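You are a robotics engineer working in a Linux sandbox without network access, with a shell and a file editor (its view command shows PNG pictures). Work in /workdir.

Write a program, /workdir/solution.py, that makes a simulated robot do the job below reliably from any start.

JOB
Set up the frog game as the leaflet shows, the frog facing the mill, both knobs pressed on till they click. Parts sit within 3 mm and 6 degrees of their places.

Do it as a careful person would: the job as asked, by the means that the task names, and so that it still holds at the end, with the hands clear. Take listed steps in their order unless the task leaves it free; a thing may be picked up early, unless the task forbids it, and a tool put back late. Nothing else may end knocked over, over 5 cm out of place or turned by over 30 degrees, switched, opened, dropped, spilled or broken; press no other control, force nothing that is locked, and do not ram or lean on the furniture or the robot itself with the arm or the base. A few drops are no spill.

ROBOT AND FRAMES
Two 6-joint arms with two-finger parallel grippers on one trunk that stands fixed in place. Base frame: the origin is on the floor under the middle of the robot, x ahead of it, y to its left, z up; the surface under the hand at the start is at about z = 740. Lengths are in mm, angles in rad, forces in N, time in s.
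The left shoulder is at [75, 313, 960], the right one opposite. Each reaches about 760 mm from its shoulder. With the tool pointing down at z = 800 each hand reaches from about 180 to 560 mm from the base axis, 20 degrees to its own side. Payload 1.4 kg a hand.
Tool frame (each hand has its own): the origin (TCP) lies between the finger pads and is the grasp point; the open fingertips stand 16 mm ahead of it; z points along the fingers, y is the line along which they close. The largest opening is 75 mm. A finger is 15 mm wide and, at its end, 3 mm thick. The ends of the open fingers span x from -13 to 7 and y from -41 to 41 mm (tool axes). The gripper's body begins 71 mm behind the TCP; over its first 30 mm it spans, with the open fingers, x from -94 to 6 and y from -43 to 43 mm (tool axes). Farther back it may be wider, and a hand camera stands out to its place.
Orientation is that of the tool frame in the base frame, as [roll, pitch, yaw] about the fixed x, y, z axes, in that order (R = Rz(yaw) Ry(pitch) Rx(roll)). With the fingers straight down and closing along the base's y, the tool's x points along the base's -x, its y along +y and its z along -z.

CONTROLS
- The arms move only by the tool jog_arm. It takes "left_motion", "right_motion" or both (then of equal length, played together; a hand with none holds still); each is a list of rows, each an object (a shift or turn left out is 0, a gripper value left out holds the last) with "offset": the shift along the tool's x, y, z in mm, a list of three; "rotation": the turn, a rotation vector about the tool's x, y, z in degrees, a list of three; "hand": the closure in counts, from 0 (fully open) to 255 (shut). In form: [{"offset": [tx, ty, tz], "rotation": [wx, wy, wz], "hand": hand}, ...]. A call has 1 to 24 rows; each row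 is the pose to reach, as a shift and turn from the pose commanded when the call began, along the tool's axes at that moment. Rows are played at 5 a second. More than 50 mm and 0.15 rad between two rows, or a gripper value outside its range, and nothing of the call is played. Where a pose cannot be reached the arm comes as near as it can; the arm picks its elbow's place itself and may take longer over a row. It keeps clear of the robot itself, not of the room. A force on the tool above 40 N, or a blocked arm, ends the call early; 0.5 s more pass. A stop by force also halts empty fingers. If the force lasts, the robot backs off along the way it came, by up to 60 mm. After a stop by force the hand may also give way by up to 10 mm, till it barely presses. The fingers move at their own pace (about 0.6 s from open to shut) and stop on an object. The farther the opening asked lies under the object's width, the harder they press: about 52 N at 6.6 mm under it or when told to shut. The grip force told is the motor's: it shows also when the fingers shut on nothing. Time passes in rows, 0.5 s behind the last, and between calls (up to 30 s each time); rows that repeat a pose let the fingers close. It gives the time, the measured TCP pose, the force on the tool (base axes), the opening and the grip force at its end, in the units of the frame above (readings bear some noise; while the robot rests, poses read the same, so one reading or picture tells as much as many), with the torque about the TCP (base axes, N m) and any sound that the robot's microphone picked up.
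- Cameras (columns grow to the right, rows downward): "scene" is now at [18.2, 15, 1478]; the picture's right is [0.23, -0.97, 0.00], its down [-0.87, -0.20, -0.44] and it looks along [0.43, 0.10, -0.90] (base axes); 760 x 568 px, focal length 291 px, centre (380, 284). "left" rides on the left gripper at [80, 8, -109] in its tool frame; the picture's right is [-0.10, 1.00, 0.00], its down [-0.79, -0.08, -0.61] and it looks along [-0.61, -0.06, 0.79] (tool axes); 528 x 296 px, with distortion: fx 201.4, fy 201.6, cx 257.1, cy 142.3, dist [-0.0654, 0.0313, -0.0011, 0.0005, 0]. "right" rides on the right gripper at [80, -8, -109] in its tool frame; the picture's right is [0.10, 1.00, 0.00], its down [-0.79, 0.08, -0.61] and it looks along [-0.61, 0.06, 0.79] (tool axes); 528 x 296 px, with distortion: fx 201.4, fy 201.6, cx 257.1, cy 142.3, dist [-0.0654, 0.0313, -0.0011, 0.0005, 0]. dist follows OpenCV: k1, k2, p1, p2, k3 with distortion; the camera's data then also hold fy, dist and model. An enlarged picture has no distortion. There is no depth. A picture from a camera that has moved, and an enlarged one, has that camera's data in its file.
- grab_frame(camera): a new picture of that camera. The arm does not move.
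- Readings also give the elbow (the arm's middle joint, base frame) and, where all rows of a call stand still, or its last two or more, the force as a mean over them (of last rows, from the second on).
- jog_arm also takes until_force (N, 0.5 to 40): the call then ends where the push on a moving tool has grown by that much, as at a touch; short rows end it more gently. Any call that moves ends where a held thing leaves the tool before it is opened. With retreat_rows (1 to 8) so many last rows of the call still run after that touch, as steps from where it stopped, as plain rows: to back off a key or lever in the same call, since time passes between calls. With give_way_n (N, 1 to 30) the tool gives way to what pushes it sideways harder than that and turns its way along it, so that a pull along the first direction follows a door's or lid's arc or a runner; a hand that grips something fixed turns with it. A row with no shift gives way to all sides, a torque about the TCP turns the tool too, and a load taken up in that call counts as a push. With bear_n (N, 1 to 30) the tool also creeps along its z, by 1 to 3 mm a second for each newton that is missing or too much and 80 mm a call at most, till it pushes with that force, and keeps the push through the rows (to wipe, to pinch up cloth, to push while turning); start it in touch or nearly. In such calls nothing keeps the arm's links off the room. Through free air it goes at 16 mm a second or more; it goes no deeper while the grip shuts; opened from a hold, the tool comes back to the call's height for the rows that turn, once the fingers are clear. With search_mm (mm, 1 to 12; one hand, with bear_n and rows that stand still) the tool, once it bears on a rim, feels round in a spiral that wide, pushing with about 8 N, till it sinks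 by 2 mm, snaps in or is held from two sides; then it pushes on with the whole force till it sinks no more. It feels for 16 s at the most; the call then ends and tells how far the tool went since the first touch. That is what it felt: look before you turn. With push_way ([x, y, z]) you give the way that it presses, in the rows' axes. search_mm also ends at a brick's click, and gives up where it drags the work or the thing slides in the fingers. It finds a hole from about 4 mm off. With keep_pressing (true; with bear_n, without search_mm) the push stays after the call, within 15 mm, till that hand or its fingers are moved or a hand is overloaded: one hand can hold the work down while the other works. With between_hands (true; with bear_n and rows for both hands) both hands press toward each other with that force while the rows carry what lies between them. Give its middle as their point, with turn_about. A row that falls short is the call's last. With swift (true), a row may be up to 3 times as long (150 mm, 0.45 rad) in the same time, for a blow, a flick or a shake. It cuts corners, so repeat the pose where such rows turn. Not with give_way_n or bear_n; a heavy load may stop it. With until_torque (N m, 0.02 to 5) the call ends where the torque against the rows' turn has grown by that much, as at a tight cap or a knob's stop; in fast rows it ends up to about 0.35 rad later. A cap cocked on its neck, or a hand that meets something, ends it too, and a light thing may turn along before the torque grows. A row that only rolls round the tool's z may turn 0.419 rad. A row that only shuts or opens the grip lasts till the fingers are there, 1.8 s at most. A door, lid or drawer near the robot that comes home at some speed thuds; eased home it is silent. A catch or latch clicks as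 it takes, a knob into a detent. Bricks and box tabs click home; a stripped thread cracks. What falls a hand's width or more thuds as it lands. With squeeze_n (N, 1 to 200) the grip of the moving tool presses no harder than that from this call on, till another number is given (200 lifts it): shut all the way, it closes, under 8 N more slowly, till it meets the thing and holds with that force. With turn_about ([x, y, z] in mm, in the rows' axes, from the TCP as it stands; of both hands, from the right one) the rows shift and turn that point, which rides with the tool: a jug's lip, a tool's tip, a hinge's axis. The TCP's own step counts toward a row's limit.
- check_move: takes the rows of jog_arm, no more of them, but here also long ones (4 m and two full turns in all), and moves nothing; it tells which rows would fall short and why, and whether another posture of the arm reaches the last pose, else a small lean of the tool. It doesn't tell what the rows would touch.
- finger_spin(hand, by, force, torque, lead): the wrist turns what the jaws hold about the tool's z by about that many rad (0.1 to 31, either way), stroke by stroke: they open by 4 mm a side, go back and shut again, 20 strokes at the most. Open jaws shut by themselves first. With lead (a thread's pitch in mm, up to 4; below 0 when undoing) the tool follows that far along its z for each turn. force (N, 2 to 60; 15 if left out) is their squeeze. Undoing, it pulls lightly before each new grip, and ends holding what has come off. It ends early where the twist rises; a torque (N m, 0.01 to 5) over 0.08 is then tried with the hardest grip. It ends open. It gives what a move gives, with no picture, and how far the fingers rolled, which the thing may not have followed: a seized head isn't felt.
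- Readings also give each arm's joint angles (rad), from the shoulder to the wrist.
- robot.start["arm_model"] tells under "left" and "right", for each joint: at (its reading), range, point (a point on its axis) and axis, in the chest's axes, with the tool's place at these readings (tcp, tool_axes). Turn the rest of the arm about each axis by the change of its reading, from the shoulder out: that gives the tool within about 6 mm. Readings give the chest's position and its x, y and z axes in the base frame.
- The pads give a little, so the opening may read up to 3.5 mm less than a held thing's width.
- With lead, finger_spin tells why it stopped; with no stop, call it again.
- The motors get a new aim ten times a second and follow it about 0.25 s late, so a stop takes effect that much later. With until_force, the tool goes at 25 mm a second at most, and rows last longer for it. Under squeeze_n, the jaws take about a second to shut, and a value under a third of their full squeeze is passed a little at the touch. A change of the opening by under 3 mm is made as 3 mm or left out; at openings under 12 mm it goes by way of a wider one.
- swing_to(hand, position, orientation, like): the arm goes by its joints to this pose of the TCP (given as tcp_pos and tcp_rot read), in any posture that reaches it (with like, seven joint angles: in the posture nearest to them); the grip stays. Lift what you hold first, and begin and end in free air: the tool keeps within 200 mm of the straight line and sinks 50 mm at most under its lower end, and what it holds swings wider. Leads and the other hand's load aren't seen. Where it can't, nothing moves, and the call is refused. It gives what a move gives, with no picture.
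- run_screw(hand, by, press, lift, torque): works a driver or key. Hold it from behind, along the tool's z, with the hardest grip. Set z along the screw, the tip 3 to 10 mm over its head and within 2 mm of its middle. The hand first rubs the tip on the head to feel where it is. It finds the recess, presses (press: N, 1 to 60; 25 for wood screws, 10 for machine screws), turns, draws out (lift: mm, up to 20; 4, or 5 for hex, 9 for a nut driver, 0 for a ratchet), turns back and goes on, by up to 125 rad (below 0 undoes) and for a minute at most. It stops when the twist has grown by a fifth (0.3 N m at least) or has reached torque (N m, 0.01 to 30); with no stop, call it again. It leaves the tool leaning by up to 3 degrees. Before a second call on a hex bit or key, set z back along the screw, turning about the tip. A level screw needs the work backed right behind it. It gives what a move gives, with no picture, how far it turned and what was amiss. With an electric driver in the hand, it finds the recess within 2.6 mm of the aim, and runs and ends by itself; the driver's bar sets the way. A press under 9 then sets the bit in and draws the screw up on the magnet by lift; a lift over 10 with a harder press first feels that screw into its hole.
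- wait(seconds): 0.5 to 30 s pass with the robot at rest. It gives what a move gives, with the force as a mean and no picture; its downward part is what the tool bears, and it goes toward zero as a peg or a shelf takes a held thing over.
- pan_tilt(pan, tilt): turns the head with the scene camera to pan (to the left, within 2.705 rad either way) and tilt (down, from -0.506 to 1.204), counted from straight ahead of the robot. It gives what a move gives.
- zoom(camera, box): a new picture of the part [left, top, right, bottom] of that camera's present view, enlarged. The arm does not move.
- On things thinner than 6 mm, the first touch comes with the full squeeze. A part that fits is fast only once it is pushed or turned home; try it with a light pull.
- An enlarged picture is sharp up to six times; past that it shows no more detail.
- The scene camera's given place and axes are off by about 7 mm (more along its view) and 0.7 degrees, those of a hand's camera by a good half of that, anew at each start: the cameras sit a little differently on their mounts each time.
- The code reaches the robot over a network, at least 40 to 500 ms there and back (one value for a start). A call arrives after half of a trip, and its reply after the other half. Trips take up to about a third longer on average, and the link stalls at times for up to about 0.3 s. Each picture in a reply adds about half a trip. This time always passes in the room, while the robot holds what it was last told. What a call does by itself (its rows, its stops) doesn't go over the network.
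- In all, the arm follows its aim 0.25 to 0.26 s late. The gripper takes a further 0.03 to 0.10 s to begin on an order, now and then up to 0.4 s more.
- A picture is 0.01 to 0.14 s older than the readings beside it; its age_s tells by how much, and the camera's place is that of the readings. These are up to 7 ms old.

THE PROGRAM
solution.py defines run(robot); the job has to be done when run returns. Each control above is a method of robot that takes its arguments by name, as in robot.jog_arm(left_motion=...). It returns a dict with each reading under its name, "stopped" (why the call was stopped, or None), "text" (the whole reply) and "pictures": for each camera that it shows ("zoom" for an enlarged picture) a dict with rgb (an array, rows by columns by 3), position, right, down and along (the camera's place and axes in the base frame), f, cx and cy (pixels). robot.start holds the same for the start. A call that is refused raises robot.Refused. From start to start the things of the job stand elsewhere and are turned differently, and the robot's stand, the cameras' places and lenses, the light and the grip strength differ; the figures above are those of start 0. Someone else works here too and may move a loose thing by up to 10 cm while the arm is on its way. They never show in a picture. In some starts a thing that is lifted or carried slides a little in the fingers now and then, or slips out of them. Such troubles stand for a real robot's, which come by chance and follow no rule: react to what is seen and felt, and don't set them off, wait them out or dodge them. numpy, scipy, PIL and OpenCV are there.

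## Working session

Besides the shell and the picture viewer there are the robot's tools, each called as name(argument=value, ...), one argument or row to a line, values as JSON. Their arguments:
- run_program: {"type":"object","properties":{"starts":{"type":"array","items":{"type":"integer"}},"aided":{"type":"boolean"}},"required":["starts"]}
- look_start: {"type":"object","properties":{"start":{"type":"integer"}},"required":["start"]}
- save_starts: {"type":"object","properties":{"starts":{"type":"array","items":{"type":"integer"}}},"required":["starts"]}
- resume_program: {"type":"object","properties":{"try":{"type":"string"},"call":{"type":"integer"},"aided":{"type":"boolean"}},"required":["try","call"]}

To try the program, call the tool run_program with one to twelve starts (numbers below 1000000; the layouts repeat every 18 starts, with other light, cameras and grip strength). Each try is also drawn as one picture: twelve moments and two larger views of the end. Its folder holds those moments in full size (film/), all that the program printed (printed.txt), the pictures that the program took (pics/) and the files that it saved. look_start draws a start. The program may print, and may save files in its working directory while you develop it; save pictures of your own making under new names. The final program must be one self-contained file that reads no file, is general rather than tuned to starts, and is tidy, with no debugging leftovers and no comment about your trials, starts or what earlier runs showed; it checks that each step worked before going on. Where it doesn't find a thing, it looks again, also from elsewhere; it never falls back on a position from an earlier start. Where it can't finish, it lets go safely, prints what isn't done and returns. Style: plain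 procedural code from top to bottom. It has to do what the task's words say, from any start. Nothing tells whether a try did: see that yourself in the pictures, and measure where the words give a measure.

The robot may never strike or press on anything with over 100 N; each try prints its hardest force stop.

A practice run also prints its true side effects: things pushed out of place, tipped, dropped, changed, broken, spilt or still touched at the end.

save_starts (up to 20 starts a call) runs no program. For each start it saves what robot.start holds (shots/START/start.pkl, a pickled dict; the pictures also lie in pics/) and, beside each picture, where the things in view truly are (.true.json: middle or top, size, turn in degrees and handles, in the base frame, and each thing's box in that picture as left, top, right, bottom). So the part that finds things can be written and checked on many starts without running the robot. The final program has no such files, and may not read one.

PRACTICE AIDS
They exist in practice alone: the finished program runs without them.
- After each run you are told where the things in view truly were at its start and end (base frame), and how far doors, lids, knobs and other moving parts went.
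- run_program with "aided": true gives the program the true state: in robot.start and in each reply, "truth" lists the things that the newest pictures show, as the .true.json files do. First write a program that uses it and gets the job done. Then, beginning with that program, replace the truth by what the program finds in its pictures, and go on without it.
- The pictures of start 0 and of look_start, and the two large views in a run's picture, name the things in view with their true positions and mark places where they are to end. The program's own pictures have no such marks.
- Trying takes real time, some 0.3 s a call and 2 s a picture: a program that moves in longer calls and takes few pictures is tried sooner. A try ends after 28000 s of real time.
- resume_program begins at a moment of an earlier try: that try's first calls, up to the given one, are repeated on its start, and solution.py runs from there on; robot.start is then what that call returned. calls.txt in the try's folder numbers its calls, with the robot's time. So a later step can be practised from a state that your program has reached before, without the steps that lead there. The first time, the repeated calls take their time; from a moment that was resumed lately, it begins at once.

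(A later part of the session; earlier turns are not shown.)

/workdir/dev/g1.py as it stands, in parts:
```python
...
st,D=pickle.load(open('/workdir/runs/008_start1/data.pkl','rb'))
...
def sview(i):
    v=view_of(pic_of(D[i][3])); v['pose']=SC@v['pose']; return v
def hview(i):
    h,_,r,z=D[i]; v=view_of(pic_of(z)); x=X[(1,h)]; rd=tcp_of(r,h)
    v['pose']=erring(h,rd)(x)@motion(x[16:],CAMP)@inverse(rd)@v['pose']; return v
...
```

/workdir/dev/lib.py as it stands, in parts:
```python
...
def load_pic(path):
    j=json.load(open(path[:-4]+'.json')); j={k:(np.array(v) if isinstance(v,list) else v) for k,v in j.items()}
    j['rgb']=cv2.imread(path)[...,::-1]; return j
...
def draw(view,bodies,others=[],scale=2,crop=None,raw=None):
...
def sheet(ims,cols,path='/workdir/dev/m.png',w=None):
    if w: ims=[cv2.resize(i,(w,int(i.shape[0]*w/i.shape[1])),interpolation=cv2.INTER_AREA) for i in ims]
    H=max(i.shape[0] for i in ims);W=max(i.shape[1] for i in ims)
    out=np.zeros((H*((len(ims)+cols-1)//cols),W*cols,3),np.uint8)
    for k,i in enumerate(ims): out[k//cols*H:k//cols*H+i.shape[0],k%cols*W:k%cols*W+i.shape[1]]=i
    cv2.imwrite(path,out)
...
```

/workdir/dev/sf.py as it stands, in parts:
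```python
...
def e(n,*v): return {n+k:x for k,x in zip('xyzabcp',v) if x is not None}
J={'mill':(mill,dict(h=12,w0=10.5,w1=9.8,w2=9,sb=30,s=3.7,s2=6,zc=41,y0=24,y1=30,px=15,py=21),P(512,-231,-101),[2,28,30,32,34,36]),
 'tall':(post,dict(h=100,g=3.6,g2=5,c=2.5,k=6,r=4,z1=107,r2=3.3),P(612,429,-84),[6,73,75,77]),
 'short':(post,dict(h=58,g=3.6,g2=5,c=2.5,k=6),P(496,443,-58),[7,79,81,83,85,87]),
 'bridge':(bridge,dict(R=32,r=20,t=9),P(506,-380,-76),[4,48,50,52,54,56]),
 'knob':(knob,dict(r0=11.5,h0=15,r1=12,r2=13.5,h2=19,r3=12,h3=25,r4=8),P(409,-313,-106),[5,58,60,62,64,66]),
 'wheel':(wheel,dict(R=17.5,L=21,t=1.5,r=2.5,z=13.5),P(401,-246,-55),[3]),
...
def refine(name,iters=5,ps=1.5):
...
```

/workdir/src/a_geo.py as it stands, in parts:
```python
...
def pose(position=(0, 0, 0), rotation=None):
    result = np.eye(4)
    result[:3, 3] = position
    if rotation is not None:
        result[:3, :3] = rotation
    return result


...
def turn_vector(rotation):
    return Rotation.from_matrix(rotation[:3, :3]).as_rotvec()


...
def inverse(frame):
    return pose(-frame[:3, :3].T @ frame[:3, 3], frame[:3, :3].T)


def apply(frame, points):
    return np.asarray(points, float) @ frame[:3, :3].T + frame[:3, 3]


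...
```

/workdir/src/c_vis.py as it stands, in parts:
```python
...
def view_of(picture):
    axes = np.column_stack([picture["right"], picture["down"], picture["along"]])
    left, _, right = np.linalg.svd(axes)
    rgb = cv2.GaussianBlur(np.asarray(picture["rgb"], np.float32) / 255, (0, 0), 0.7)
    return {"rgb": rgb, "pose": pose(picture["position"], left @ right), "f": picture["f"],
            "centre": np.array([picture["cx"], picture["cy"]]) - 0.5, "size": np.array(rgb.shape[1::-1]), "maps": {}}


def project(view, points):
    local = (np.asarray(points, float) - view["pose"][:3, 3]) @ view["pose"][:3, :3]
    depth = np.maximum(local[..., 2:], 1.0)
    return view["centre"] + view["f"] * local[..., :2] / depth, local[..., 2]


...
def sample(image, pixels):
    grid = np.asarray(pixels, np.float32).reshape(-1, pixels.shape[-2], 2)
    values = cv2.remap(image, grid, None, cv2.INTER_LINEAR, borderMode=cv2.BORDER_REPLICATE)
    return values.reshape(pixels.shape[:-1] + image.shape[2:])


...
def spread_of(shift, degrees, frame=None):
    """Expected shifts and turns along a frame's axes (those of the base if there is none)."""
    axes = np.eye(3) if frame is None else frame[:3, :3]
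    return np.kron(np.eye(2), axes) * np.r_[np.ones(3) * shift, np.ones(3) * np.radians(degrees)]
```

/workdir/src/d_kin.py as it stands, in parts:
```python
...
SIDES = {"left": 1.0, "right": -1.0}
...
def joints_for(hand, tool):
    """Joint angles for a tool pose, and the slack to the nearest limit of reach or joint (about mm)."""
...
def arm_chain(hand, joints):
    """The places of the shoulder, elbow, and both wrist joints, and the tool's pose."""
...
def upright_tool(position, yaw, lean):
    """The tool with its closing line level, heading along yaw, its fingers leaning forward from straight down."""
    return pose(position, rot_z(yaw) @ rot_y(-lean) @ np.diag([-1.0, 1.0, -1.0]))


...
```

```bash
cd /workdir; cat dev/lib.py dev/sf.py dev/mv0.py dev/cal1.py dev/v1.py
```

```text
import glob,sys,pickle,json,time
import numpy as np
np.set_printoptions(precision=2,suppress=True,linewidth=200)
for _f in sorted(glob.glob('/workdir/src/[a-y]_*.py')): exec(compile(open(_f).read(),_f,'exec'))
def pic_of(r): return list(r['pictures'].values())[0]
def load_pic(path):
    j=json.load(open(path[:-4]+'.json')); j={k:(np.array(v) if isinstance(v,list) else v) for k,v in j.items()}
    j['rgb']=cv2.imread(path)[...,::-1]; return j
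def undist(p):
    if 'dist' not in p: return p
    K=np.array([[p['f'],0,p['cx']-.5],[0,p['fy'],p['cy']-.5],[0,0,1]]); K2=K.copy(); K2[1,1]=p['f']
    q=dict(p); q['rgb']=cv2.undistort(np.ascontiguousarray(p['rgb']),K,np.array(p['dist']),None,K2); return q
def draw(view,bodies,others=[],scale=2,crop=None,raw=None):
    im=(np.clip(view['rgb'],0,1)**0.8*255).astype(np.uint8)[...,::-1]
    im=cv2.resize(im,None,fx=scale,fy=scale,interpolation=cv2.INTER_CUBIC); allp=[]
    for k in range(len(bodies)):
        P,n,o=seen_edges(view,bodies,k,others,1500)
        if not len(P): continue
        U=(project(view,P)[0]+.5)*scale-.5; allp.append(U)
        for u,oo in zip(U,o): cv2.circle(im,(int(u[0]*16),int(u[1]*16)),12,(255,255,0) if oo else (255,0,255),-1,cv2.LINE_AA,4)
    if crop and allp:
        U=np.vstack(allp); c=(U.min(0)+U.max(0))/2
        im=cv2.getRectSubPix(im,crop,(float(int(c[0])),float(int(c[1]))))
    return im
def sheet(ims,cols,path='/workdir/dev/m.png',w=None):
    if w: ims=[cv2.resize(i,(w,int(i.shape[0]*w/i.shape[1])),interpolation=cv2.INTER_AREA) for i in ims]
    H=max(i.shape[0] for i in ims);W=max(i.shape[1] for i in ims)
    out=np.zeros((H*((len(ims)+cols-1)//cols),W*cols,3),np.uint8)
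    for k,i in enumerate(ims): out[k//cols*H:k//cols*H+i.shape[0],k%cols*W:k%cols*W+i.shape[1]]=i
    cv2.imwrite(path,out)
def tcp_of(r,h): return pose(r[h+'_tcp_pos'],Rotation.from_euler('xyz',r[h+'_tcp_rot']).as_matrix())
from g1 import *
from scipy.spatial import cKDTree
def mill(p):
    base=box((-22,22),(-32,32),(0,p['h']))
    low=prism([(-p['w0'],p['h']),(p['w0'],p['h']),(p['w1'],p['sb']),(-p['w1'],p['sb'])],1,(p['y0'],p['y1']))
    prong=prism([(p['s'],p['sb']),(p['w1'],p['sb']),(p['w2'],46),(p['s2'],46),(p['s'],p['zc'])],1,(p['y0'],p['y1']))
    return [solid([base]+mirrored(low)+[q for r in mirrored(prong,0) for q in mirrored(r)],1.5,'red'),solid([box((-p['px'],p['px']),(-p['py'],p['py']),(p['h'],p['h']+.2))],1.5)]
def post(p):
    h=p['h']; bar=np.vstack([box((p['g'],12),(p['g'],12),(0,h-p['c'])),box((p['g2'],12),(p['g2'],12),[h])])
    out=[solid([box((-p['k'],p['k']),(-p['k'],p['k']),(0,h))]+[q for r in mirrored(bar,0) for q in mirrored(r)],2,'brown')]
    if 'r' in p: out.append(solid([lathe([(p['r'],h),(p['r'],p['z1']),(p['r2'],109)],sides=16)],1,'pale'))
    return out
def bridge(p):
    a=np.linspace(0,np.pi,17); c=54-p['R']
    seg=[prism([(r*np.cos(t),c+r*np.sin(t)) for r in (p['r'],p['R']) for t in (u,w)],0,(-p['t'],p['t'])) for u,w in zip(a,a[1:])]
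    return [solid(seg+mirrored(box((-p['t'],p['t']),(p['r'],p['R']),(0,c))),2,'blue')]
def knob(p):
    return [solid([lathe([(p['r0'],0),(p['r0'],p['h0'])]),lathe([(p['r1'],p['h0']),(p['r2'],p['h2']),(p['r3'],p['h3']),(p['r4'],29)])],1.5,'red')]
def wheel(p):
    pl=box((-p['R'],p['R']),(-p['L'],p['L']),(-p['t'],p['t']))
    return [solid([pl@rot_y(a).T+(0,0,p['z']) for a in (np.pi/4,-np.pi/4)],1.5,'yellow'),solid([lathe([(p['r'],-33),(p['r'],33)],1,12)+(0,0,p['z'])],1.5,'none')]
def frog(p):
    E=lambda n,sides=16: ellipsoid((p[n+'x'],p.get(n+'y',0),p[n+'z']),(p[n+'a'],p[n+'b'],p[n+'c']),p.get(n+'p',0)/30,sides)
    ring=lathe([(p['lr'],0)],sides=8)
    leg=np.vstack([ring+(p['l0x'],p['l0y'],32),ring+(p['l1x'],p['l1y'],p['h'])])
    return [solid([E('B'),E('U'),E('L')]+mirrored(E('E',10))+mirrored(E('H',12))+mirrored(leg),2,'green'),solid([box((-26,26),(-22,22),(0,p['h']))],1.5),solid([E('M',12)],2,'red')]
P=lambda x,y,yaw: pose((x,y,740),rot_z(np.radians(yaw+90)))
def e(n,*v): return {n+k:x for k,x in zip('xyzabcp',v) if x is not None}
J={'mill':(mill,dict(h=12,w0=10.5,w1=9.8,w2=9,sb=30,s=3.7,s2=6,zc=41,y0=24,y1=30,px=15,py=21),P(512,-231,-101),[2,28,30,32,34,36]),
 'tall':(post,dict(h=100,g=3.6,g2=5,c=2.5,k=6,r=4,z1=107,r2=3.3),P(612,429,-84),[6,73,75,77]),
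 'short':(post,dict(h=58,g=3.6,g2=5,c=2.5,k=6),P(496,443,-58),[7,79,81,83,85,87]),
 'bridge':(bridge,dict(R=32,r=20,t=9),P(506,-380,-76),[4,48,50,52,54,56]),
 'knob':(knob,dict(r0=11.5,h0=15,r1=12,r2=13.5,h2=19,r3=12,h3=25,r4=8),P(409,-313,-106),[5,58,60,62,64,66]),
 'wheel':(wheel,dict(R=17.5,L=21,t=1.5,r=2.5,z=13.5),P(401,-246,-55),[3]),
 'frog':(frog,{**e('B',4,None,29,25,18,17,12),**e('U',-18,None,55,17,19,5,12),**e('L',-19,None,35,17,19,4,0),**e('M',-18,None,44,11,15,8),**e('E',-14,12,61,6,6,6),**e('H',12,16,19,13,7,10),**dict(h=10,lr=3.5,l0x=-12,l0y=16,l1x=-20,l1y=17)},P(649,-259,-64)@pose((5,0,0)),[1,22,24,26])}
def refine(name,iters=5,ps=1.5):
    make,p,F,ids=J[name]; p=dict(p); V=[sview(i) if D[i][0]=='scene' else hview(i) for i in ids]; keys=list(p); p0=np.array(list(p.values()),float)
    OT=[[] if D[i][0]=='scene' else fingers_at(erring(D[i][0],tcp_of(D[i][2],D[i][0]))(X[(1,D[i][0])]),75) for i in ids]
    sh=make(p); Fs=[]
    for v,o in zip(V,OT): Fs.append(fit([(v,o)],[(s,F) for s in sh],spread_of(1.2,(.2,.2,1)),F[:3,3])[0]@F)
    for it in range(iters):
        sh=make(p); alts=[make({**p,k:p[k]+.15}) for k in keys]; n=len(keys); A=[];b=[];w=[]
        for j,(v,o) in enumerate(zip(V,OT)):
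            bodies=[(s,Fs[j]) for s in sh]
            for k,s in enumerate(sh):
                Pt,nr,ol=seen_edges(v,bodies,k,o,700)
                if not len(Pt): continue
                U=project(v,Pt)[0]; reach=max(3,(10 if name=='frog' else 6)-it); off,stn=edge_offsets(v,s,U,nr,ol,reach)
                sc=stn*np.exp(-.5*(off/(reach/2))**2); best=sc.argmax(1); off=off[np.arange(len(U)),best]; sc=sc.max(1)
                a=np.zeros((len(U),n+6*len(V))); a[:,n+6*j:n+6*j+6]=np.einsum('pk,pkj->pj',nr,pixel_rates(v,Pt,F[:3,3]))
                loc=apply(inverse(Fs[j]),Pt); e0=s['edges'][cKDTree(s['edges'][:,:3]).query(loc)[1]]
                feat=lambda E: np.c_[E[:,:3],8*(E[:,6:9]+E[:,9:])]
                for m,al in enumerate(alts):
                    E=al[k]['edges']; e1=E[cKDTree(feat(E)).query(feat(e0))[1]]; d=e1[:,:3]-e0[:,:3]; d-=e1[:,3:6]*np.sum(d*e1[:,3:6],1,keepdims=True)
                    d[np.linalg.norm(d,axis=1)>.3]=0
                    a[:,m]=np.sum((project(v,apply(Fs[j],loc+d))[0]-U)*nr,1)/.15
                A.append(a);b.append(off);w.append(sc)
        A=np.vstack(A);b=np.concatenate(b);w=np.concatenate(w)*.3
        Ps=np.r_[np.full(n,ps),np.tile([1,1,.5,.003,.003,.01],len(V))]
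        cur=np.r_[np.array(list(p.values()))-p0,np.concatenate([twist_between(F,f) for f in Fs])]
        x=np.zeros(A.shape[1])
        for _ in range(5):
            ww=w/(1+((b-A@x)/1.)**2); x=np.linalg.solve(A.T@(A*ww[:,None])+np.diag(Ps**-2.),A.T@(ww*b)-cur/Ps**2)
        for m,k in enumerate(keys): p[k]+=x[m]
        Fs=[motion(x[n+6*j:n+6*j+6],F[:3,3])@f for j,f in enumerate(Fs)]
    sh=make(p); print(name,{k:round(float(x),1) for k,x in p.items()},[round(fit([(v,o)],[(s,f) for s in sh],spread_of(.5,.3),F[:3,3],False)[1],2) for v,o,f in zip(V,OT,Fs)])
    return [draw(v,[(s,f) for s in sh],o,1.5 if D[i][0]!='scene' else 2.5,(400,440)) for v,o,f,i in zip(V,OT,Fs,ids)]
if __name__=='__main__':
    ims=[]
    for n in sys.argv[1:]:
        r=refine(n,9 if n=='frog' else 5,3 if n=='frog' else 1.5); ims+=r if n=='frog' else r[:1]+r[-1:] if n in('mill','tall','knob') else r[:1]
    sheet(ims,4)
import time
CMD={}
def rows_to(hand,p,R,step=25,grip=None):
    p0,R0=CMD[hand]
    dp=R0.T@(np.asarray(p,float)-p0); rv=Ro.from_matrix(R0.T@R).as_rotvec()
    n=int(min(24,max(1,np.ceil(max(np.linalg.norm(dp)/step,np.linalg.norm(rv)/0.12)))))
    rows=[{"offset":list(dp*k/n),"rotation":list(np.degrees(rv)*k/n)} for k in range(1,n+1)]
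    if grip is not None:
        for r in rows: r["hand"]=grip
    return rows
def meas(r,hand): return np.array(r[hand+'_tcp_pos']),Ro.from_euler('xyz',r[hand+'_tcp_rot']).as_matrix()
def rep(tag,hand,r,t0):
    p,R=meas(r,hand); pc,Rc=CMD[hand]
    print(tag,'t',r['time'],'real %.1f'%(time.time()-t0),'p',p,'err',(p-pc).round(1),np.degrees(Ro.from_matrix(R@Rc.T).as_rotvec()).round(1),'F',r[hand+'_wrist_force'],'w',r[hand+'_grip_width'],'stop',r['stopped'],list(r['pictures']))
def jog(robot,hand,p,R,step=25,grip=None,**kw):
    t0=time.time()
    r=robot.jog_arm(**{hand+'_motion':rows_to(hand,p,R,step,grip)},**kw); CMD[hand]=(np.array(p,float),R)
    rep('jog',hand,r,t0); return r
def swing(robot,hand,p,R):
    t0=time.time()
    r=robot.swing_to(hand=hand,position=list(map(float,p)),orientation=list(Ro.from_matrix(R).as_euler('xyz'))); CMD[hand]=(np.array(p,float),R)
    rep('swing',hand,r,t0); return r
_swing=swing
def swing(robot,hand,p,R):
    if hand not in CMD: return _swing(robot,hand,p,R)
    q0=ik(hand,*CMD[hand])[0]; q1=ik(hand,np.array(p,float),R)[0]
    z0=CMD[hand][0][2]
    n=int(np.ceil(max(np.abs(q1-q0).sum()/0.14,np.linalg.norm(p-CMD[hand][0])/30,1)))
    path=[fk(hand,q0+(q1-q0)*k/n) for k in range(1,n+1)]
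    while path:
        p0,R0=CMD[hand]; part,path=path[:24],path[24:]; t0=time.time()
        r=robot.jog_arm(**{hand+'_motion':[{"offset":list(R0.T@(a-p0)),"rotation":list(np.degrees(Ro.from_matrix(R0.T@b).as_rotvec()))} for a,b in part]}); CMD[hand]=part[-1]
    rep('swing',hand,r,t0); return r
from lib import *
from scipy.optimize import least_squares
B=pose((550,-15,774))
CAMP=np.array([80,0,-109.])
def calib(L,h):
    F=[erring(h,l[0]) for l in L]
    W=[np.linalg.inv(np.linalg.cholesky(l[4]+np.diag([.1,.1,.1,2e-6,2e-6,2e-6]))) for l in L]
    def errs(x): return np.array([twist_between(f(x)@motion(x[16:],CAMP),l[1]) for f,l in zip(F,L)])
    x=least_squares(lambda z:np.r_[np.einsum('nij,nj->ni',W,errs(ERROR_MEAN+z*ERROR_SIZE)).ravel(),z],np.zeros(22),max_nfev=6).x
    E=errs(ERROR_MEAN+x*ERROR_SIZE); print(h,x.round(1).tolist(),np.sqrt((E[:,:3]**2).mean(0)),np.degrees(np.sqrt((E[:,3:]**2).mean(0))))
    return ERROR_MEAN+x*ERROR_SIZE
if __name__=='__main__':
    out=pickle.load(open('cal.pkl','rb'))
    X={k:calib(L,k[1]) for k,L in out.items()}
    pickle.dump(X,open('errs.pkl','wb'))
from lib import *
B=pose((550,-15,774))
grip=solid([box((-94,6),(-60,60),(-110,-60)),np.vstack([box((-8,8),(36,42),(16,16)),box((-60,6),(36,62),(-65,-65))]),np.vstack([box((-8,8),(-42,-36),(16,16)),box((-60,6),(-62,-36),(-65,-65))])])
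out={}
for s in (1,2,3):
    st,S,D=pickle.load(open(f'/workdir/runs/006_start{s}/data.pkl','rb'))
    v=view_of(pic_of(S[0])); t0=time.time()
    M,sh,C=fit([(v,[])],[(BOARD,B)],spread_of(7,0.7),v['pose'][:3,3])
    T=inverse(M)@v['pose']; print('scene',sh,T[:3,3]-v['pose'][:3,3],np.degrees(turn_vector(inverse(M))),np.sqrt(np.diag(C)),time.time()-t0)
    ims=[]
    for i,(h,r,z,cmd) in enumerate(D):
        v=view_of(undist(pic_of(z))); X=tcp_of(r,h); t0=time.time()
        M,sh,C=fit([(v,[(grip,X)])],[(BOARD,B)],spread_of(6,3.5),X[:3,3])
        Y=inverse(M)@X
        if s==1: print(i,h,'%.2f'%sh,Y[:3,3]-X[:3,3],np.degrees(turn_vector(inverse(M))),np.sqrt(np.diag(C))[:3],'%.2f'%(time.time()-t0))
        out.setdefault((s,h),[]).append((X,Y,np.array(r[h+'_joint angles']),sh,C,inverse(X)@v['pose'],r))
        ims.append(draw(v,[(BOARD,M@B)],[(grip,X)],1))
    if s==1: sheet(ims[:6]+ims[26:32],3)
pickle.dump(out,open('/workdir/dev/cal.pkl','wb'))
```

View /workdir/start0/pics/000_scene.png

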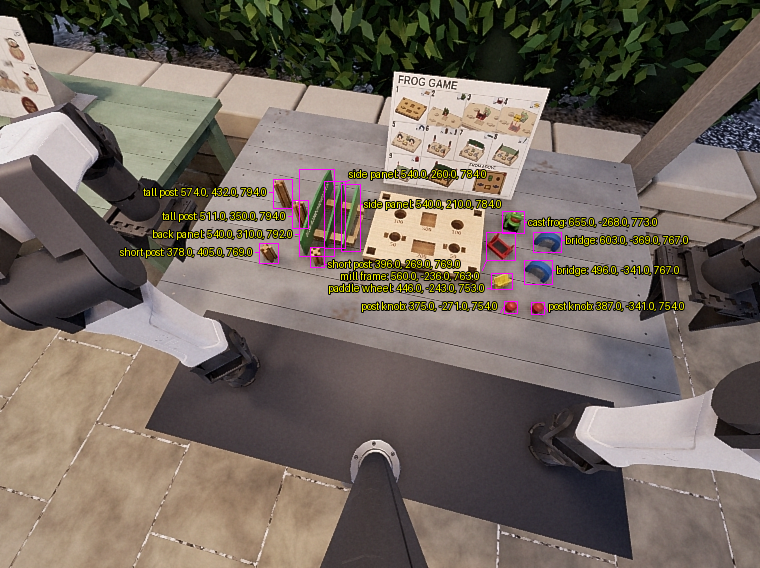

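```bash
cd /workdir; cat dev/g1.py; ls shots shots/1 shots/1/pics runs/008_start1 pics; cat shots/1/pics/000_scene.true.json | head -c 3000
```

```text
from lib import *
from cal1 import *
X=pickle.load(open('errs.pkl','rb'))
st,D=pickle.load(open('/workdir/runs/008_start1/data.pkl','rb'))
v=view_of(pic_of(D[0][3])); M,sh,C=fit([(v,[])],[(BOARD,B)],spread_of(7,0.7),v['pose'][:3,3]); SC=inverse(M)
def sview(i):
    v=view_of(pic_of(D[i][3])); v['pose']=SC@v['pose']; return v
def hview(i):
    h,_,r,z=D[i]; v=view_of(pic_of(z)); x=X[(1,h)]; rd=tcp_of(r,h)
    v['pose']=erring(h,rd)(x)@motion(x[16:],CAMP)@inverse(rd)@v['pose']; return v
def rect(v,frame,au,av,ru,rv,off,S=5,grid=10):
    """orthographic resampling on a plane of the frame; au, av: axis indices"""
    us=np.arange(ru[0],ru[1],1/S); vs=np.arange(rv[1],rv[0],-1/S)
    P=np.zeros((len(vs),len(us),3))+off; P[...,au]=us[None]; P[...,av]=vs[:,None]
    im=(np.clip(sample(v['rgb'],project(v,apply(frame,P))[0]),0,1)**.7*255).astype(np.uint8)[...,::-1].copy()
    ov=im.copy()
    for u in np.arange(np.ceil(ru[0]/grid)*grid,ru[1],grid):
        x=int(round((u-ru[0])*S)); cv2.line(ov,(x,0),(x,im.shape[0]),(255,255,0),1)
    for w in np.arange(np.ceil(rv[0]/grid)*grid,rv[1],grid):
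        y=int(round((rv[1]-w)*S)); cv2.line(ov,(0,y),(im.shape[1],y),(255,255,0),1)
    im=cv2.addWeighted(im,.7,ov,.3,0)
    for u in np.arange(np.ceil(ru[0]/grid/2)*grid*2,ru[1],grid*2): cv2.putText(im,'%d'%u,(int((u-ru[0])*S)-8,12),0,.4,(0,0,255))
    for w in np.arange(np.ceil(rv[0]/grid/2)*grid*2,rv[1],grid*2): cv2.putText(im,'%d'%w,(0,int((rv[1]-w)*S)+4),0,.4,(0,0,255))
    return im
if __name__=='__main__':
    T=lambda i: erring('right',tcp_of(D[i][2],'right'))(X[(1,'right')])
    print([apply(inverse(T(i)),sview(i)['pose'][:3,3]) for i in range(10,16)],[D[i][2]['right_grip_width'] for i in range(10,21)])
    sheet([rect(sview(14),T(14),2,0,(-180,25),(-105,105),-15.5,4),rect(sview(10),T(10),2,1,(-180,25),(-105,105),0,4)],2)
pics:

runs/008_start1:
calls.txt
data.pkl
film
film.png
log.txt
pics
printed.txt
solution.py

shots:
0
1
10
11
12
13
14
15
16
17
2
3
4
5
6
7
8
9

shots/1:
pics
start.pkl

shots/1/pics:
000_left.json
000_left.png
000_left.true.json
000_right.json
000_right.png
000_right.true.json
000_scene.json
000_scene.png
000_scene.true.json
{"time_s": 0.0, "things": [{"name": "tall post", "centre": [740.0, 301.0, 794.0], "size": [24.0, 24.0, 109.0], "yaw": -92.0, "tilt": 0, "foot_top_z": [740.0, 849.0], "box": [274, 202, 291, 231]}, {"name": "short post", "centre": [493.0, 390.0, 769.0], "size": [24.0, 24.0, 58.0], "yaw": -63.0, "tilt": 0, "foot_top_z": [740.0, 798.0], "box": [227, 275, 245, 296]}, {"name": "tall post", "centre": [612.0, 429.0, 794.0], "size": [24.0, 24.0, 109.0], "yaw": -84.0, "tilt": 0, "foot_top_z": [740.0, 849.0], "box": [219, 233, 242, 261]}, {"name": "short post", "centre": [496.0, 443.0, 769.0], "size": [24.0, 24.0, 58.0], "yaw": -58.0, "tilt": 0, "foot_top_z": [740.0, 798.0], "box": [208, 274, 227, 294]}, {"name": "back panel", "centre":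 [540.0, 310.0, 792.0], "size": [270.0, 6.0, 94.0], "yaw": 0.0, "tilt": 0, "foot_top_z": [745.0, 839.0], "box": [250, 224, 280, 318]}, {"name": "side panel", "centre": [540.0, 260.0, 784.0], "size": [190.0, 6.0, 78.0], "yaw": 0.0, "tilt": 0, "foot_top_z": [745.0, 823.0], "box": [278, 235, 294, 305]}, {"name": "side panel", "centre": [540.0, 210.0, 784.0], "size": [190.0, 6.0, 78.0], "yaw": 0.0, "tilt": 0, "foot_top_z": [745.0, 823.0], "box": [297, 235, 310, 305]}, {"name": "cast frog", "centre": [649.0, -259.0, 773.0], "size": [46.0, 62.0, 67.0], "yaw": -64.0, "tilt": 0, "foot_top_z": [740.0, 807.0], "box": [448, 238, 471, 259]}, {"name": "mill frame", "centre": [512.0, -231.0, 763.0], "size": [64.0, 44.0, 46.0], "yaw": -101.0, "tilt": 0, "foot_top_z": [740.0, 786.0], "box": [445, 276, 471, 297]}, {"name": "paddle wheel", "centre": [401.0, -246.0, 753.0], "size": [66.0, 27.0, 27.0], "yaw": -55.0, "tilt": 0, "foot_top_z": [740.0, 767.0], "box": [458, 312, 478, 331]}, {"name": "bridge", "centre": [599.0, -355.0, 767.0], "size": [64.0, 18.0, 54.0], "yaw": -110.0, "tilt": 0, "foot_top_z": [740.0, 794.0], "box": [482, 252, 507, 270]}, {"name": "bridge", "centre": [506.0, -380.0, 767.0], "size": [64.0, 18.0, 54.0], "yaw": -76.0, "tilt": 0, "foot_top_z": [740.0, 794.0], "box": [496, 278, 523, 296]}, {"name": "post knob", "centre": [409.0, -313.0, 754.0], "size": [27.0, 27.0, 29.0], "yaw": -106.0, "tilt": 0, "foot_top_z": [740.0, 769.0], "box": [486, 314, 498, 325]}, {"name": "post knob", "centre": [535.0, -460.0, 754.0], "size": [27.0, 27.0, 29.0], "yaw": -73.0, "tilt": 0, "foot_top_z": [740.0, 769.0], "box": [528, 276, 540, 287]}]}
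```

```bash
cd /workdir/dev; cat > f2.py <<'E'
from sf import *
make,p,F,ids=J['frog']
p={**e('B',2.3,None,28.1,25.1,19.2,16.6,11),**e('U',-12,None,56,17,19,4.5,22),**e('L',-17.5,None,34.7,17.9,19.4,4,1.5),**e('M',-16.2,None,43.5,10.6,15.4,8.1),**e('E',-10.4,11.5,60,6,6,6),**e('H',13.7,16.6,18.5,13.1,6.3,9.3),**dict(h=11,lr=3.9,l0x=-10.8,l0y=16.1,l1x=-19.3,l1y=18)}
V=[sview(i) if D[i][0]=='scene' else hview(i) for i in ids]
ims=[]
for v,i in zip(V,ids):
    sh=make(p); f=fit([(v,[])],[(s,F) for s in sh],spread_of(1.2,(.2,.2,1)),F[:3,3])[0]@F
    c=project(v,apply(f,[0,0,30]))[0]; sc=1.5 if D[i][0]!='scene' else 2.5
    im=cv2.resize((np.clip(v['rgb'],0,1)**0.6*255).astype(np.uint8)[...,::-1],None,fx=sc,fy=sc,interpolation=cv2.INTER_CUBIC)
    ims.append((cv2.getRectSubPix(im,(400,440),(float(c[0]*sc),float(c[1]*sc))),draw(v,[(s,f) for s in sh],[],sc,(400,440))))
sheet([a for a,b in ims]+[b for a,b in ims],4)
E
python f2.py
```

```text
(no output)
```

View /workdir/dev/m.png

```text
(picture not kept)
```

```bash
cd /workdir/dev; cat > f2.py <<'E'
from sf import *
make,p,F,ids=J['frog']
p={**e('B',2.3,None,28.1,25.1,19.2,16.6,11),**e('U',-12,None,53,17,19,6,15),**e('L',-17,None,34,17.5,19,5,0),**e('M',-15,None,43,11.5,15,8.1),**e('E',-11,12.5,61,5.3,5.3,5.3),**e('H',13.7,16.6,18.5,13.1,6.3,9.3),**dict(h=11,lr=3.9,l0x=-10.8,l0y=16.1,l1x=-19.3,l1y=18)}
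J['frog']=(make,p,F,ids)
sheet(refine('frog',6,1.0),4)
E
python f2.py
```

```text
frog {'Bx': 2.6, 'Bz': 27.6, 'Ba': 24.8, 'Bb': 19.6, 'Bc': 16.8, 'Bp': 11.2, 'Ux': -12.0, 'Uz': 52.8, 'Ua': 16.5, 'Ub': 18.8, 'Uc': 5.7, 'Up': 15.0, 'Lx': -17.4, 'Lz': 34.9, 'La': 17.7, 'Lb': 19.5, 'Lc': 1.0, 'Lp': 0.7, 'Mx': -15.5, 'Mz': 43.4, 'Ma': 11.3, 'Mb': 15.5, 'Mc': 8.2, 'Ex': -9.4, 'Ey': 11.7, 'Ez': 59.7, 'Ea': 5.9, 'Eb': 5.4, 'Ec': 4.7, 'Hx': 13.6, 'Hy': 16.6, 'Hz': 18.7, 'Ha': 13.2, 'Hb': 6.5, 'Hc': 9.1, 'h': 11.0, 'lr': 4.0, 'l0x': -10.6, 'l0y': 15.8, 'l1x': -19.2, 'l1y': 18.3} [np.float64(0.7), np.float64(0.52), np.float64(0.59), np.float64(0.45)]
```

View /workdir/dev/m.png

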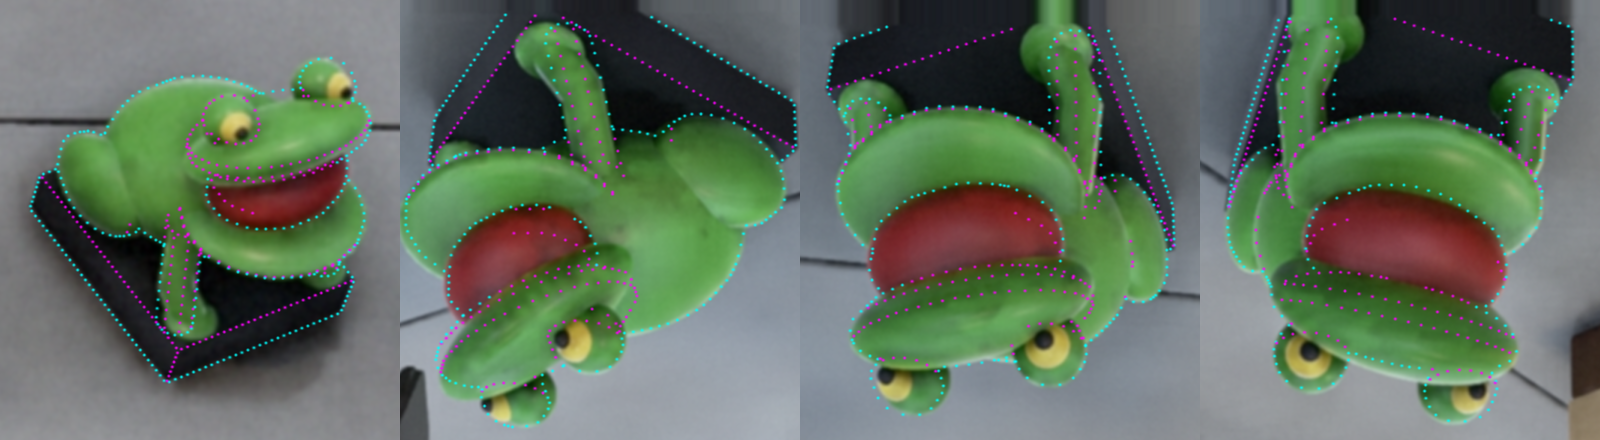

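```bash
cd /workdir; cat dev/mont.py; python dev/mont.py dev/m.png 4 400 $(for i in 1 2 3 4 5 6 7 8 9 10 11 12; do echo shots/$i/pics/000_scene.png; done)
```

```text
import sys
from PIL import Image
out=sys.argv[1]; cols=int(sys.argv[2]); w=int(sys.argv[3]); fs=sys.argv[4:]
ims=[Image.open(f).convert('RGB') for f in fs]
ims=[i.resize((w,int(i.height*w/i.width)),Image.LANCZOS) for i in ims]
rows=[ims[i:i+cols] for i in range(0,len(ims),cols)]
W=Image.new('RGB',(cols*w,sum(max(i.height for i in r) for r in rows)))
y=0
for r in rows:
    for k,i in enumerate(r): W.paste(i,(k*w,y))
    y+=max(i.height for i in r)
W.save(out)
```

View /workdir/dev/m.png

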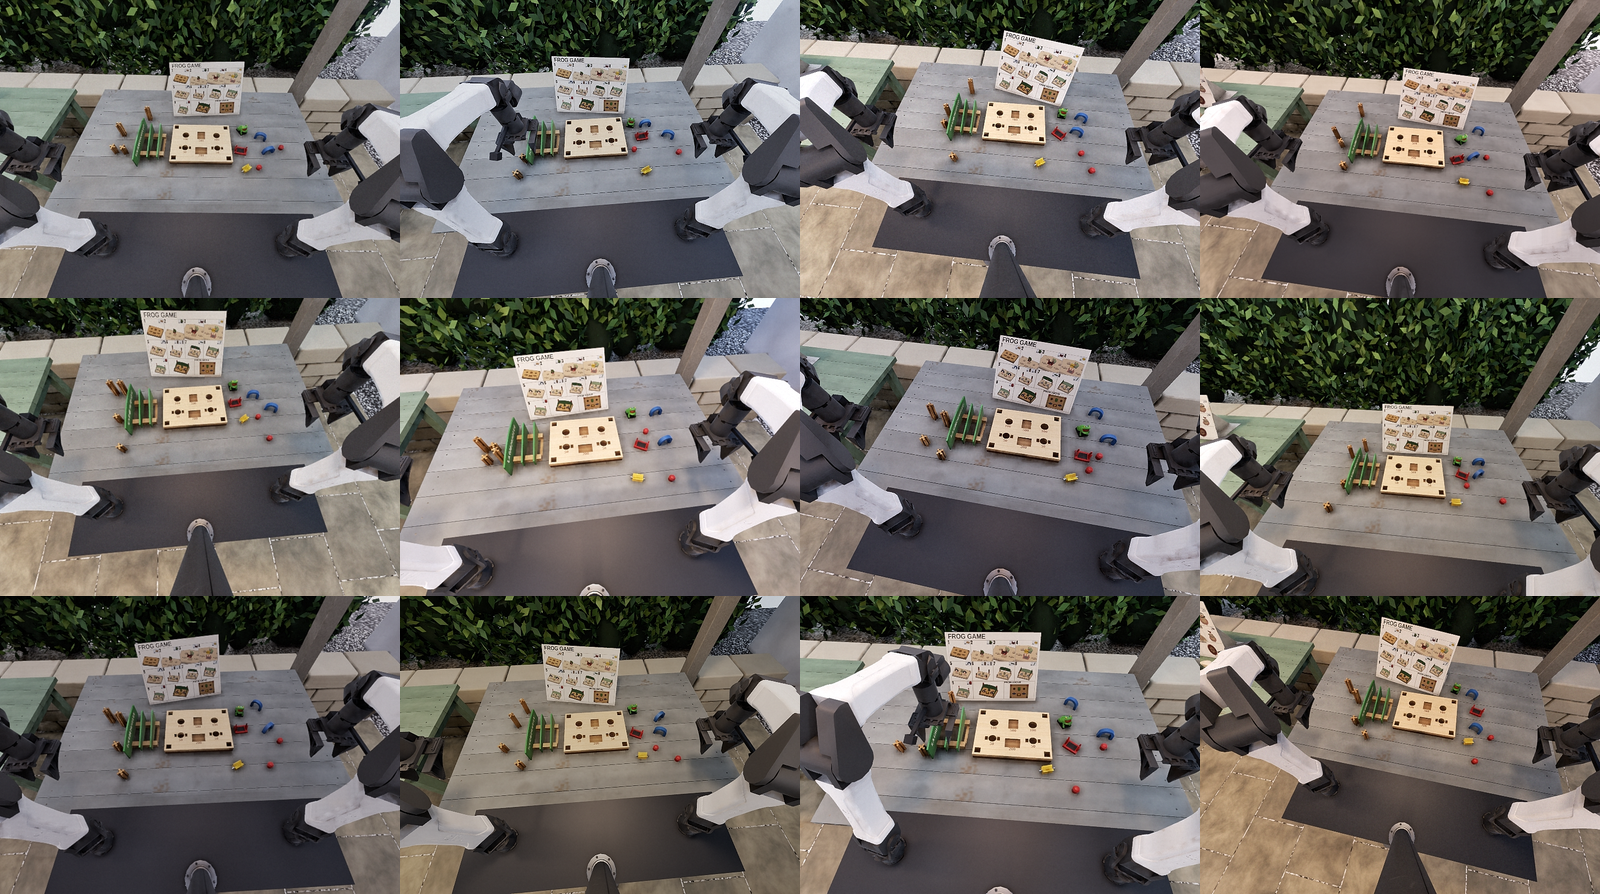

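```bash
cd /workdir/dev; cat > t0.py <<'E'
from lib import *
B=pose((550,-15,774)); ims=[]
for s in (2,4,11):
    v=view_of(load_pic(f'/workdir/shots/{s}/pics/000_scene.png'))
    M,sh,C=fit([(v,[])],[(BOARD,B)],spread_of(7,0.7),v['pose'][:3,3]); v['pose']=inverse(M)@v['pose']
    xs=np.arange(1100,-100,-2.5); ys=np.arange(750,-750,-2.5)
    P=np.zeros((len(xs),len(ys),3))+740; P[...,0]=xs[:,None]; P[...,1]=ys[None]
    im=(np.clip(sample(v['rgb'],project(v,P)[0]),0,1)**.7*255).astype(np.uint8)[...,::-1].copy()
    for x in range(0,1100,200): cv2.line(im,(0,int((1100-x)/2.5)),(600,int((1100-x)/2.5)),(255,255,0),1); cv2.putText(im,str(x),(0,int((1100-x)/2.5)),0,.4,(0,0,255))
    for y in range(-600,700,200): cv2.line(im,(int((750-y)/2.5),0),(int((750-y)/2.5),480),(255,255,0),1); cv2.putText(im,str(y),(int((750-y)/2.5),12),0,.4,(0,0,255))
    ims.append(im); print(sh,v['pose'][:3,3])
sheet(ims,3)
st=pickle.load(open('/workdir/shots/1/start.pkl','rb')); print([k for k in st])
E
python t0.py
```

```text
0.9327286429348511 [  31.41   -4.13 1478.45]
0.9180734580756063 [  29.16    9.04 1486.49]
0.9380015261165302 [  26.56    5.69 1488.35]
['stopped', 'text', 'time', 'left_tcp_pos', 'left_tcp_rot', 'left_wrist_force', 'left_ft_torque', 'left_grip_width', 'left_grasp_force', 'left_joint angles', 'left_elbow', 'right_tcp_pos', 'right_tcp_rot', 'right_wrist_force', 'right_ft_torque', 'right_grip_width', 'right_grasp_force', 'right_joint angles', 'right_elbow', 'chest position', 'chest axes', 'head pan, tilt', 'pictures', 'arm_model']
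```

View /workdir/dev/m.png

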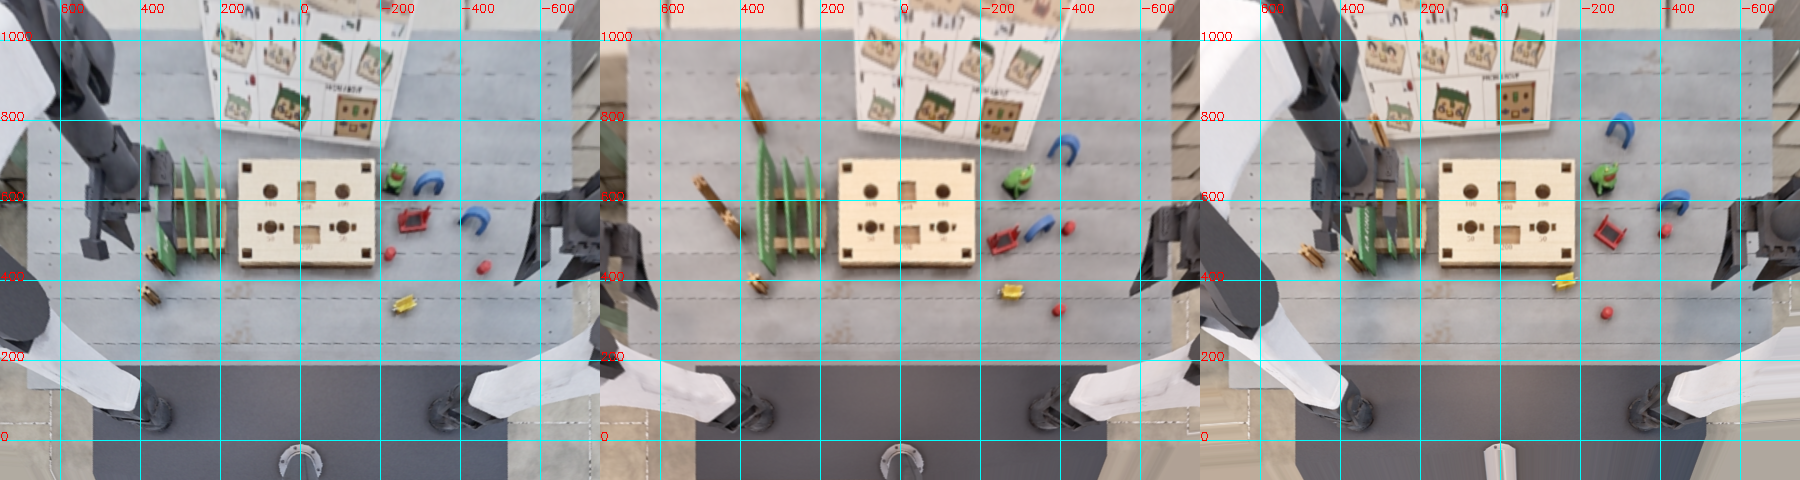

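```bash
cd /workdir
cat src/a_geo.py src/d_kin.py > solution.py; cat >> solution.py <<'E'

import pickle
def tcp(r,h): return pose(r[h+'_tcp_pos'],Rotation.from_euler('xyz',r[h+'_tcp_rot']).as_matrix())
def run(robot):
    dice=np.random.default_rng(0); C={}; log=[]
    for h,s in SIDES.items():
        C[h]=upright_tool((250,450*s,980),0,0.1)
        robot.swing_to(hand=h,position=list(C[h][:3,3]),orientation=list(Rotation.from_matrix(C[h][:3,:3]).as_euler('xyz')))
    def play(P,tag):
        rows={h+'_motion':[{'offset':list((inverse(C[h])@p)[:3,3]),'rotation':list(np.degrees(turn_vector(inverse(C[h])@p)))} for p in P[h]] for h in P}
        r=robot.jog_arm(**rows)
        for h in P: C[h]=P[h][-1]
        log.append((tag,{h:C[h] for h in C},{k:v for k,v in r.items() if k!='pictures'}))
    for pos,yaw,lean in (((400,200,930),-0.2,0.2),((560,250,930),0.0,0.7)):
        Q={h:joints_for(h,upright_tool((pos[0],pos[1]*s,pos[2]),yaw*s,lean))[0] for h,s in SIDES.items()}
        Q0={h:joints_for(h,C[h])[0] for h in C}
        play({h:[arm_chain(h,Q0[h]+(Q[h]-Q0[h])*k/16)[1] for k in range(1,17)] for h in C},'big')
        for k in range(45):
            size=[0.004,0.01,0.03][k%3]; n=[1,3,2,5][k%4]
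            d=dice.normal(size=6)*size
            Q0={h:joints_for(h,C[h])[0] for h in C}
            Q1={h:Q0[h]+d*(1 if h=='left' else -1)+(Q[h]-Q0[h])*(0.5 if size>.02 else 0) for h in C}
            n=max(n,2) if size>.02 else n
            play({h:[arm_chain(h,Q0[h]+(Q1[h]-Q0[h])*j/n)[1] for j in range(1,n+1)] for h in C},n)
            if k%9==4:
                r=robot.wait(seconds=1); log.append(('wait',dict(C),{k:v for k,v in r.items() if k!='pictures'}))
    z=robot.zoom(camera='scene',box=[100,100,400,200]); print(list(z),z['pictures']['zoom']['rgb'].shape,{k:v for k,v in z['pictures']['zoom'].items() if k!='rgb'})
    z=robot.zoom(camera='left',box=[100,100,200,280]); print(z['pictures']['zoom']['rgb'].shape,z['pictures']['zoom']['f'])
    z=robot.zoom(camera='left',box=[0,0,528,296]); print(z['pictures']['zoom']['rgb'].shape,z['pictures']['zoom']['f'])
    pickle.dump(log,open('data.pkl','wb'))
E
```

```text
(no output)
```

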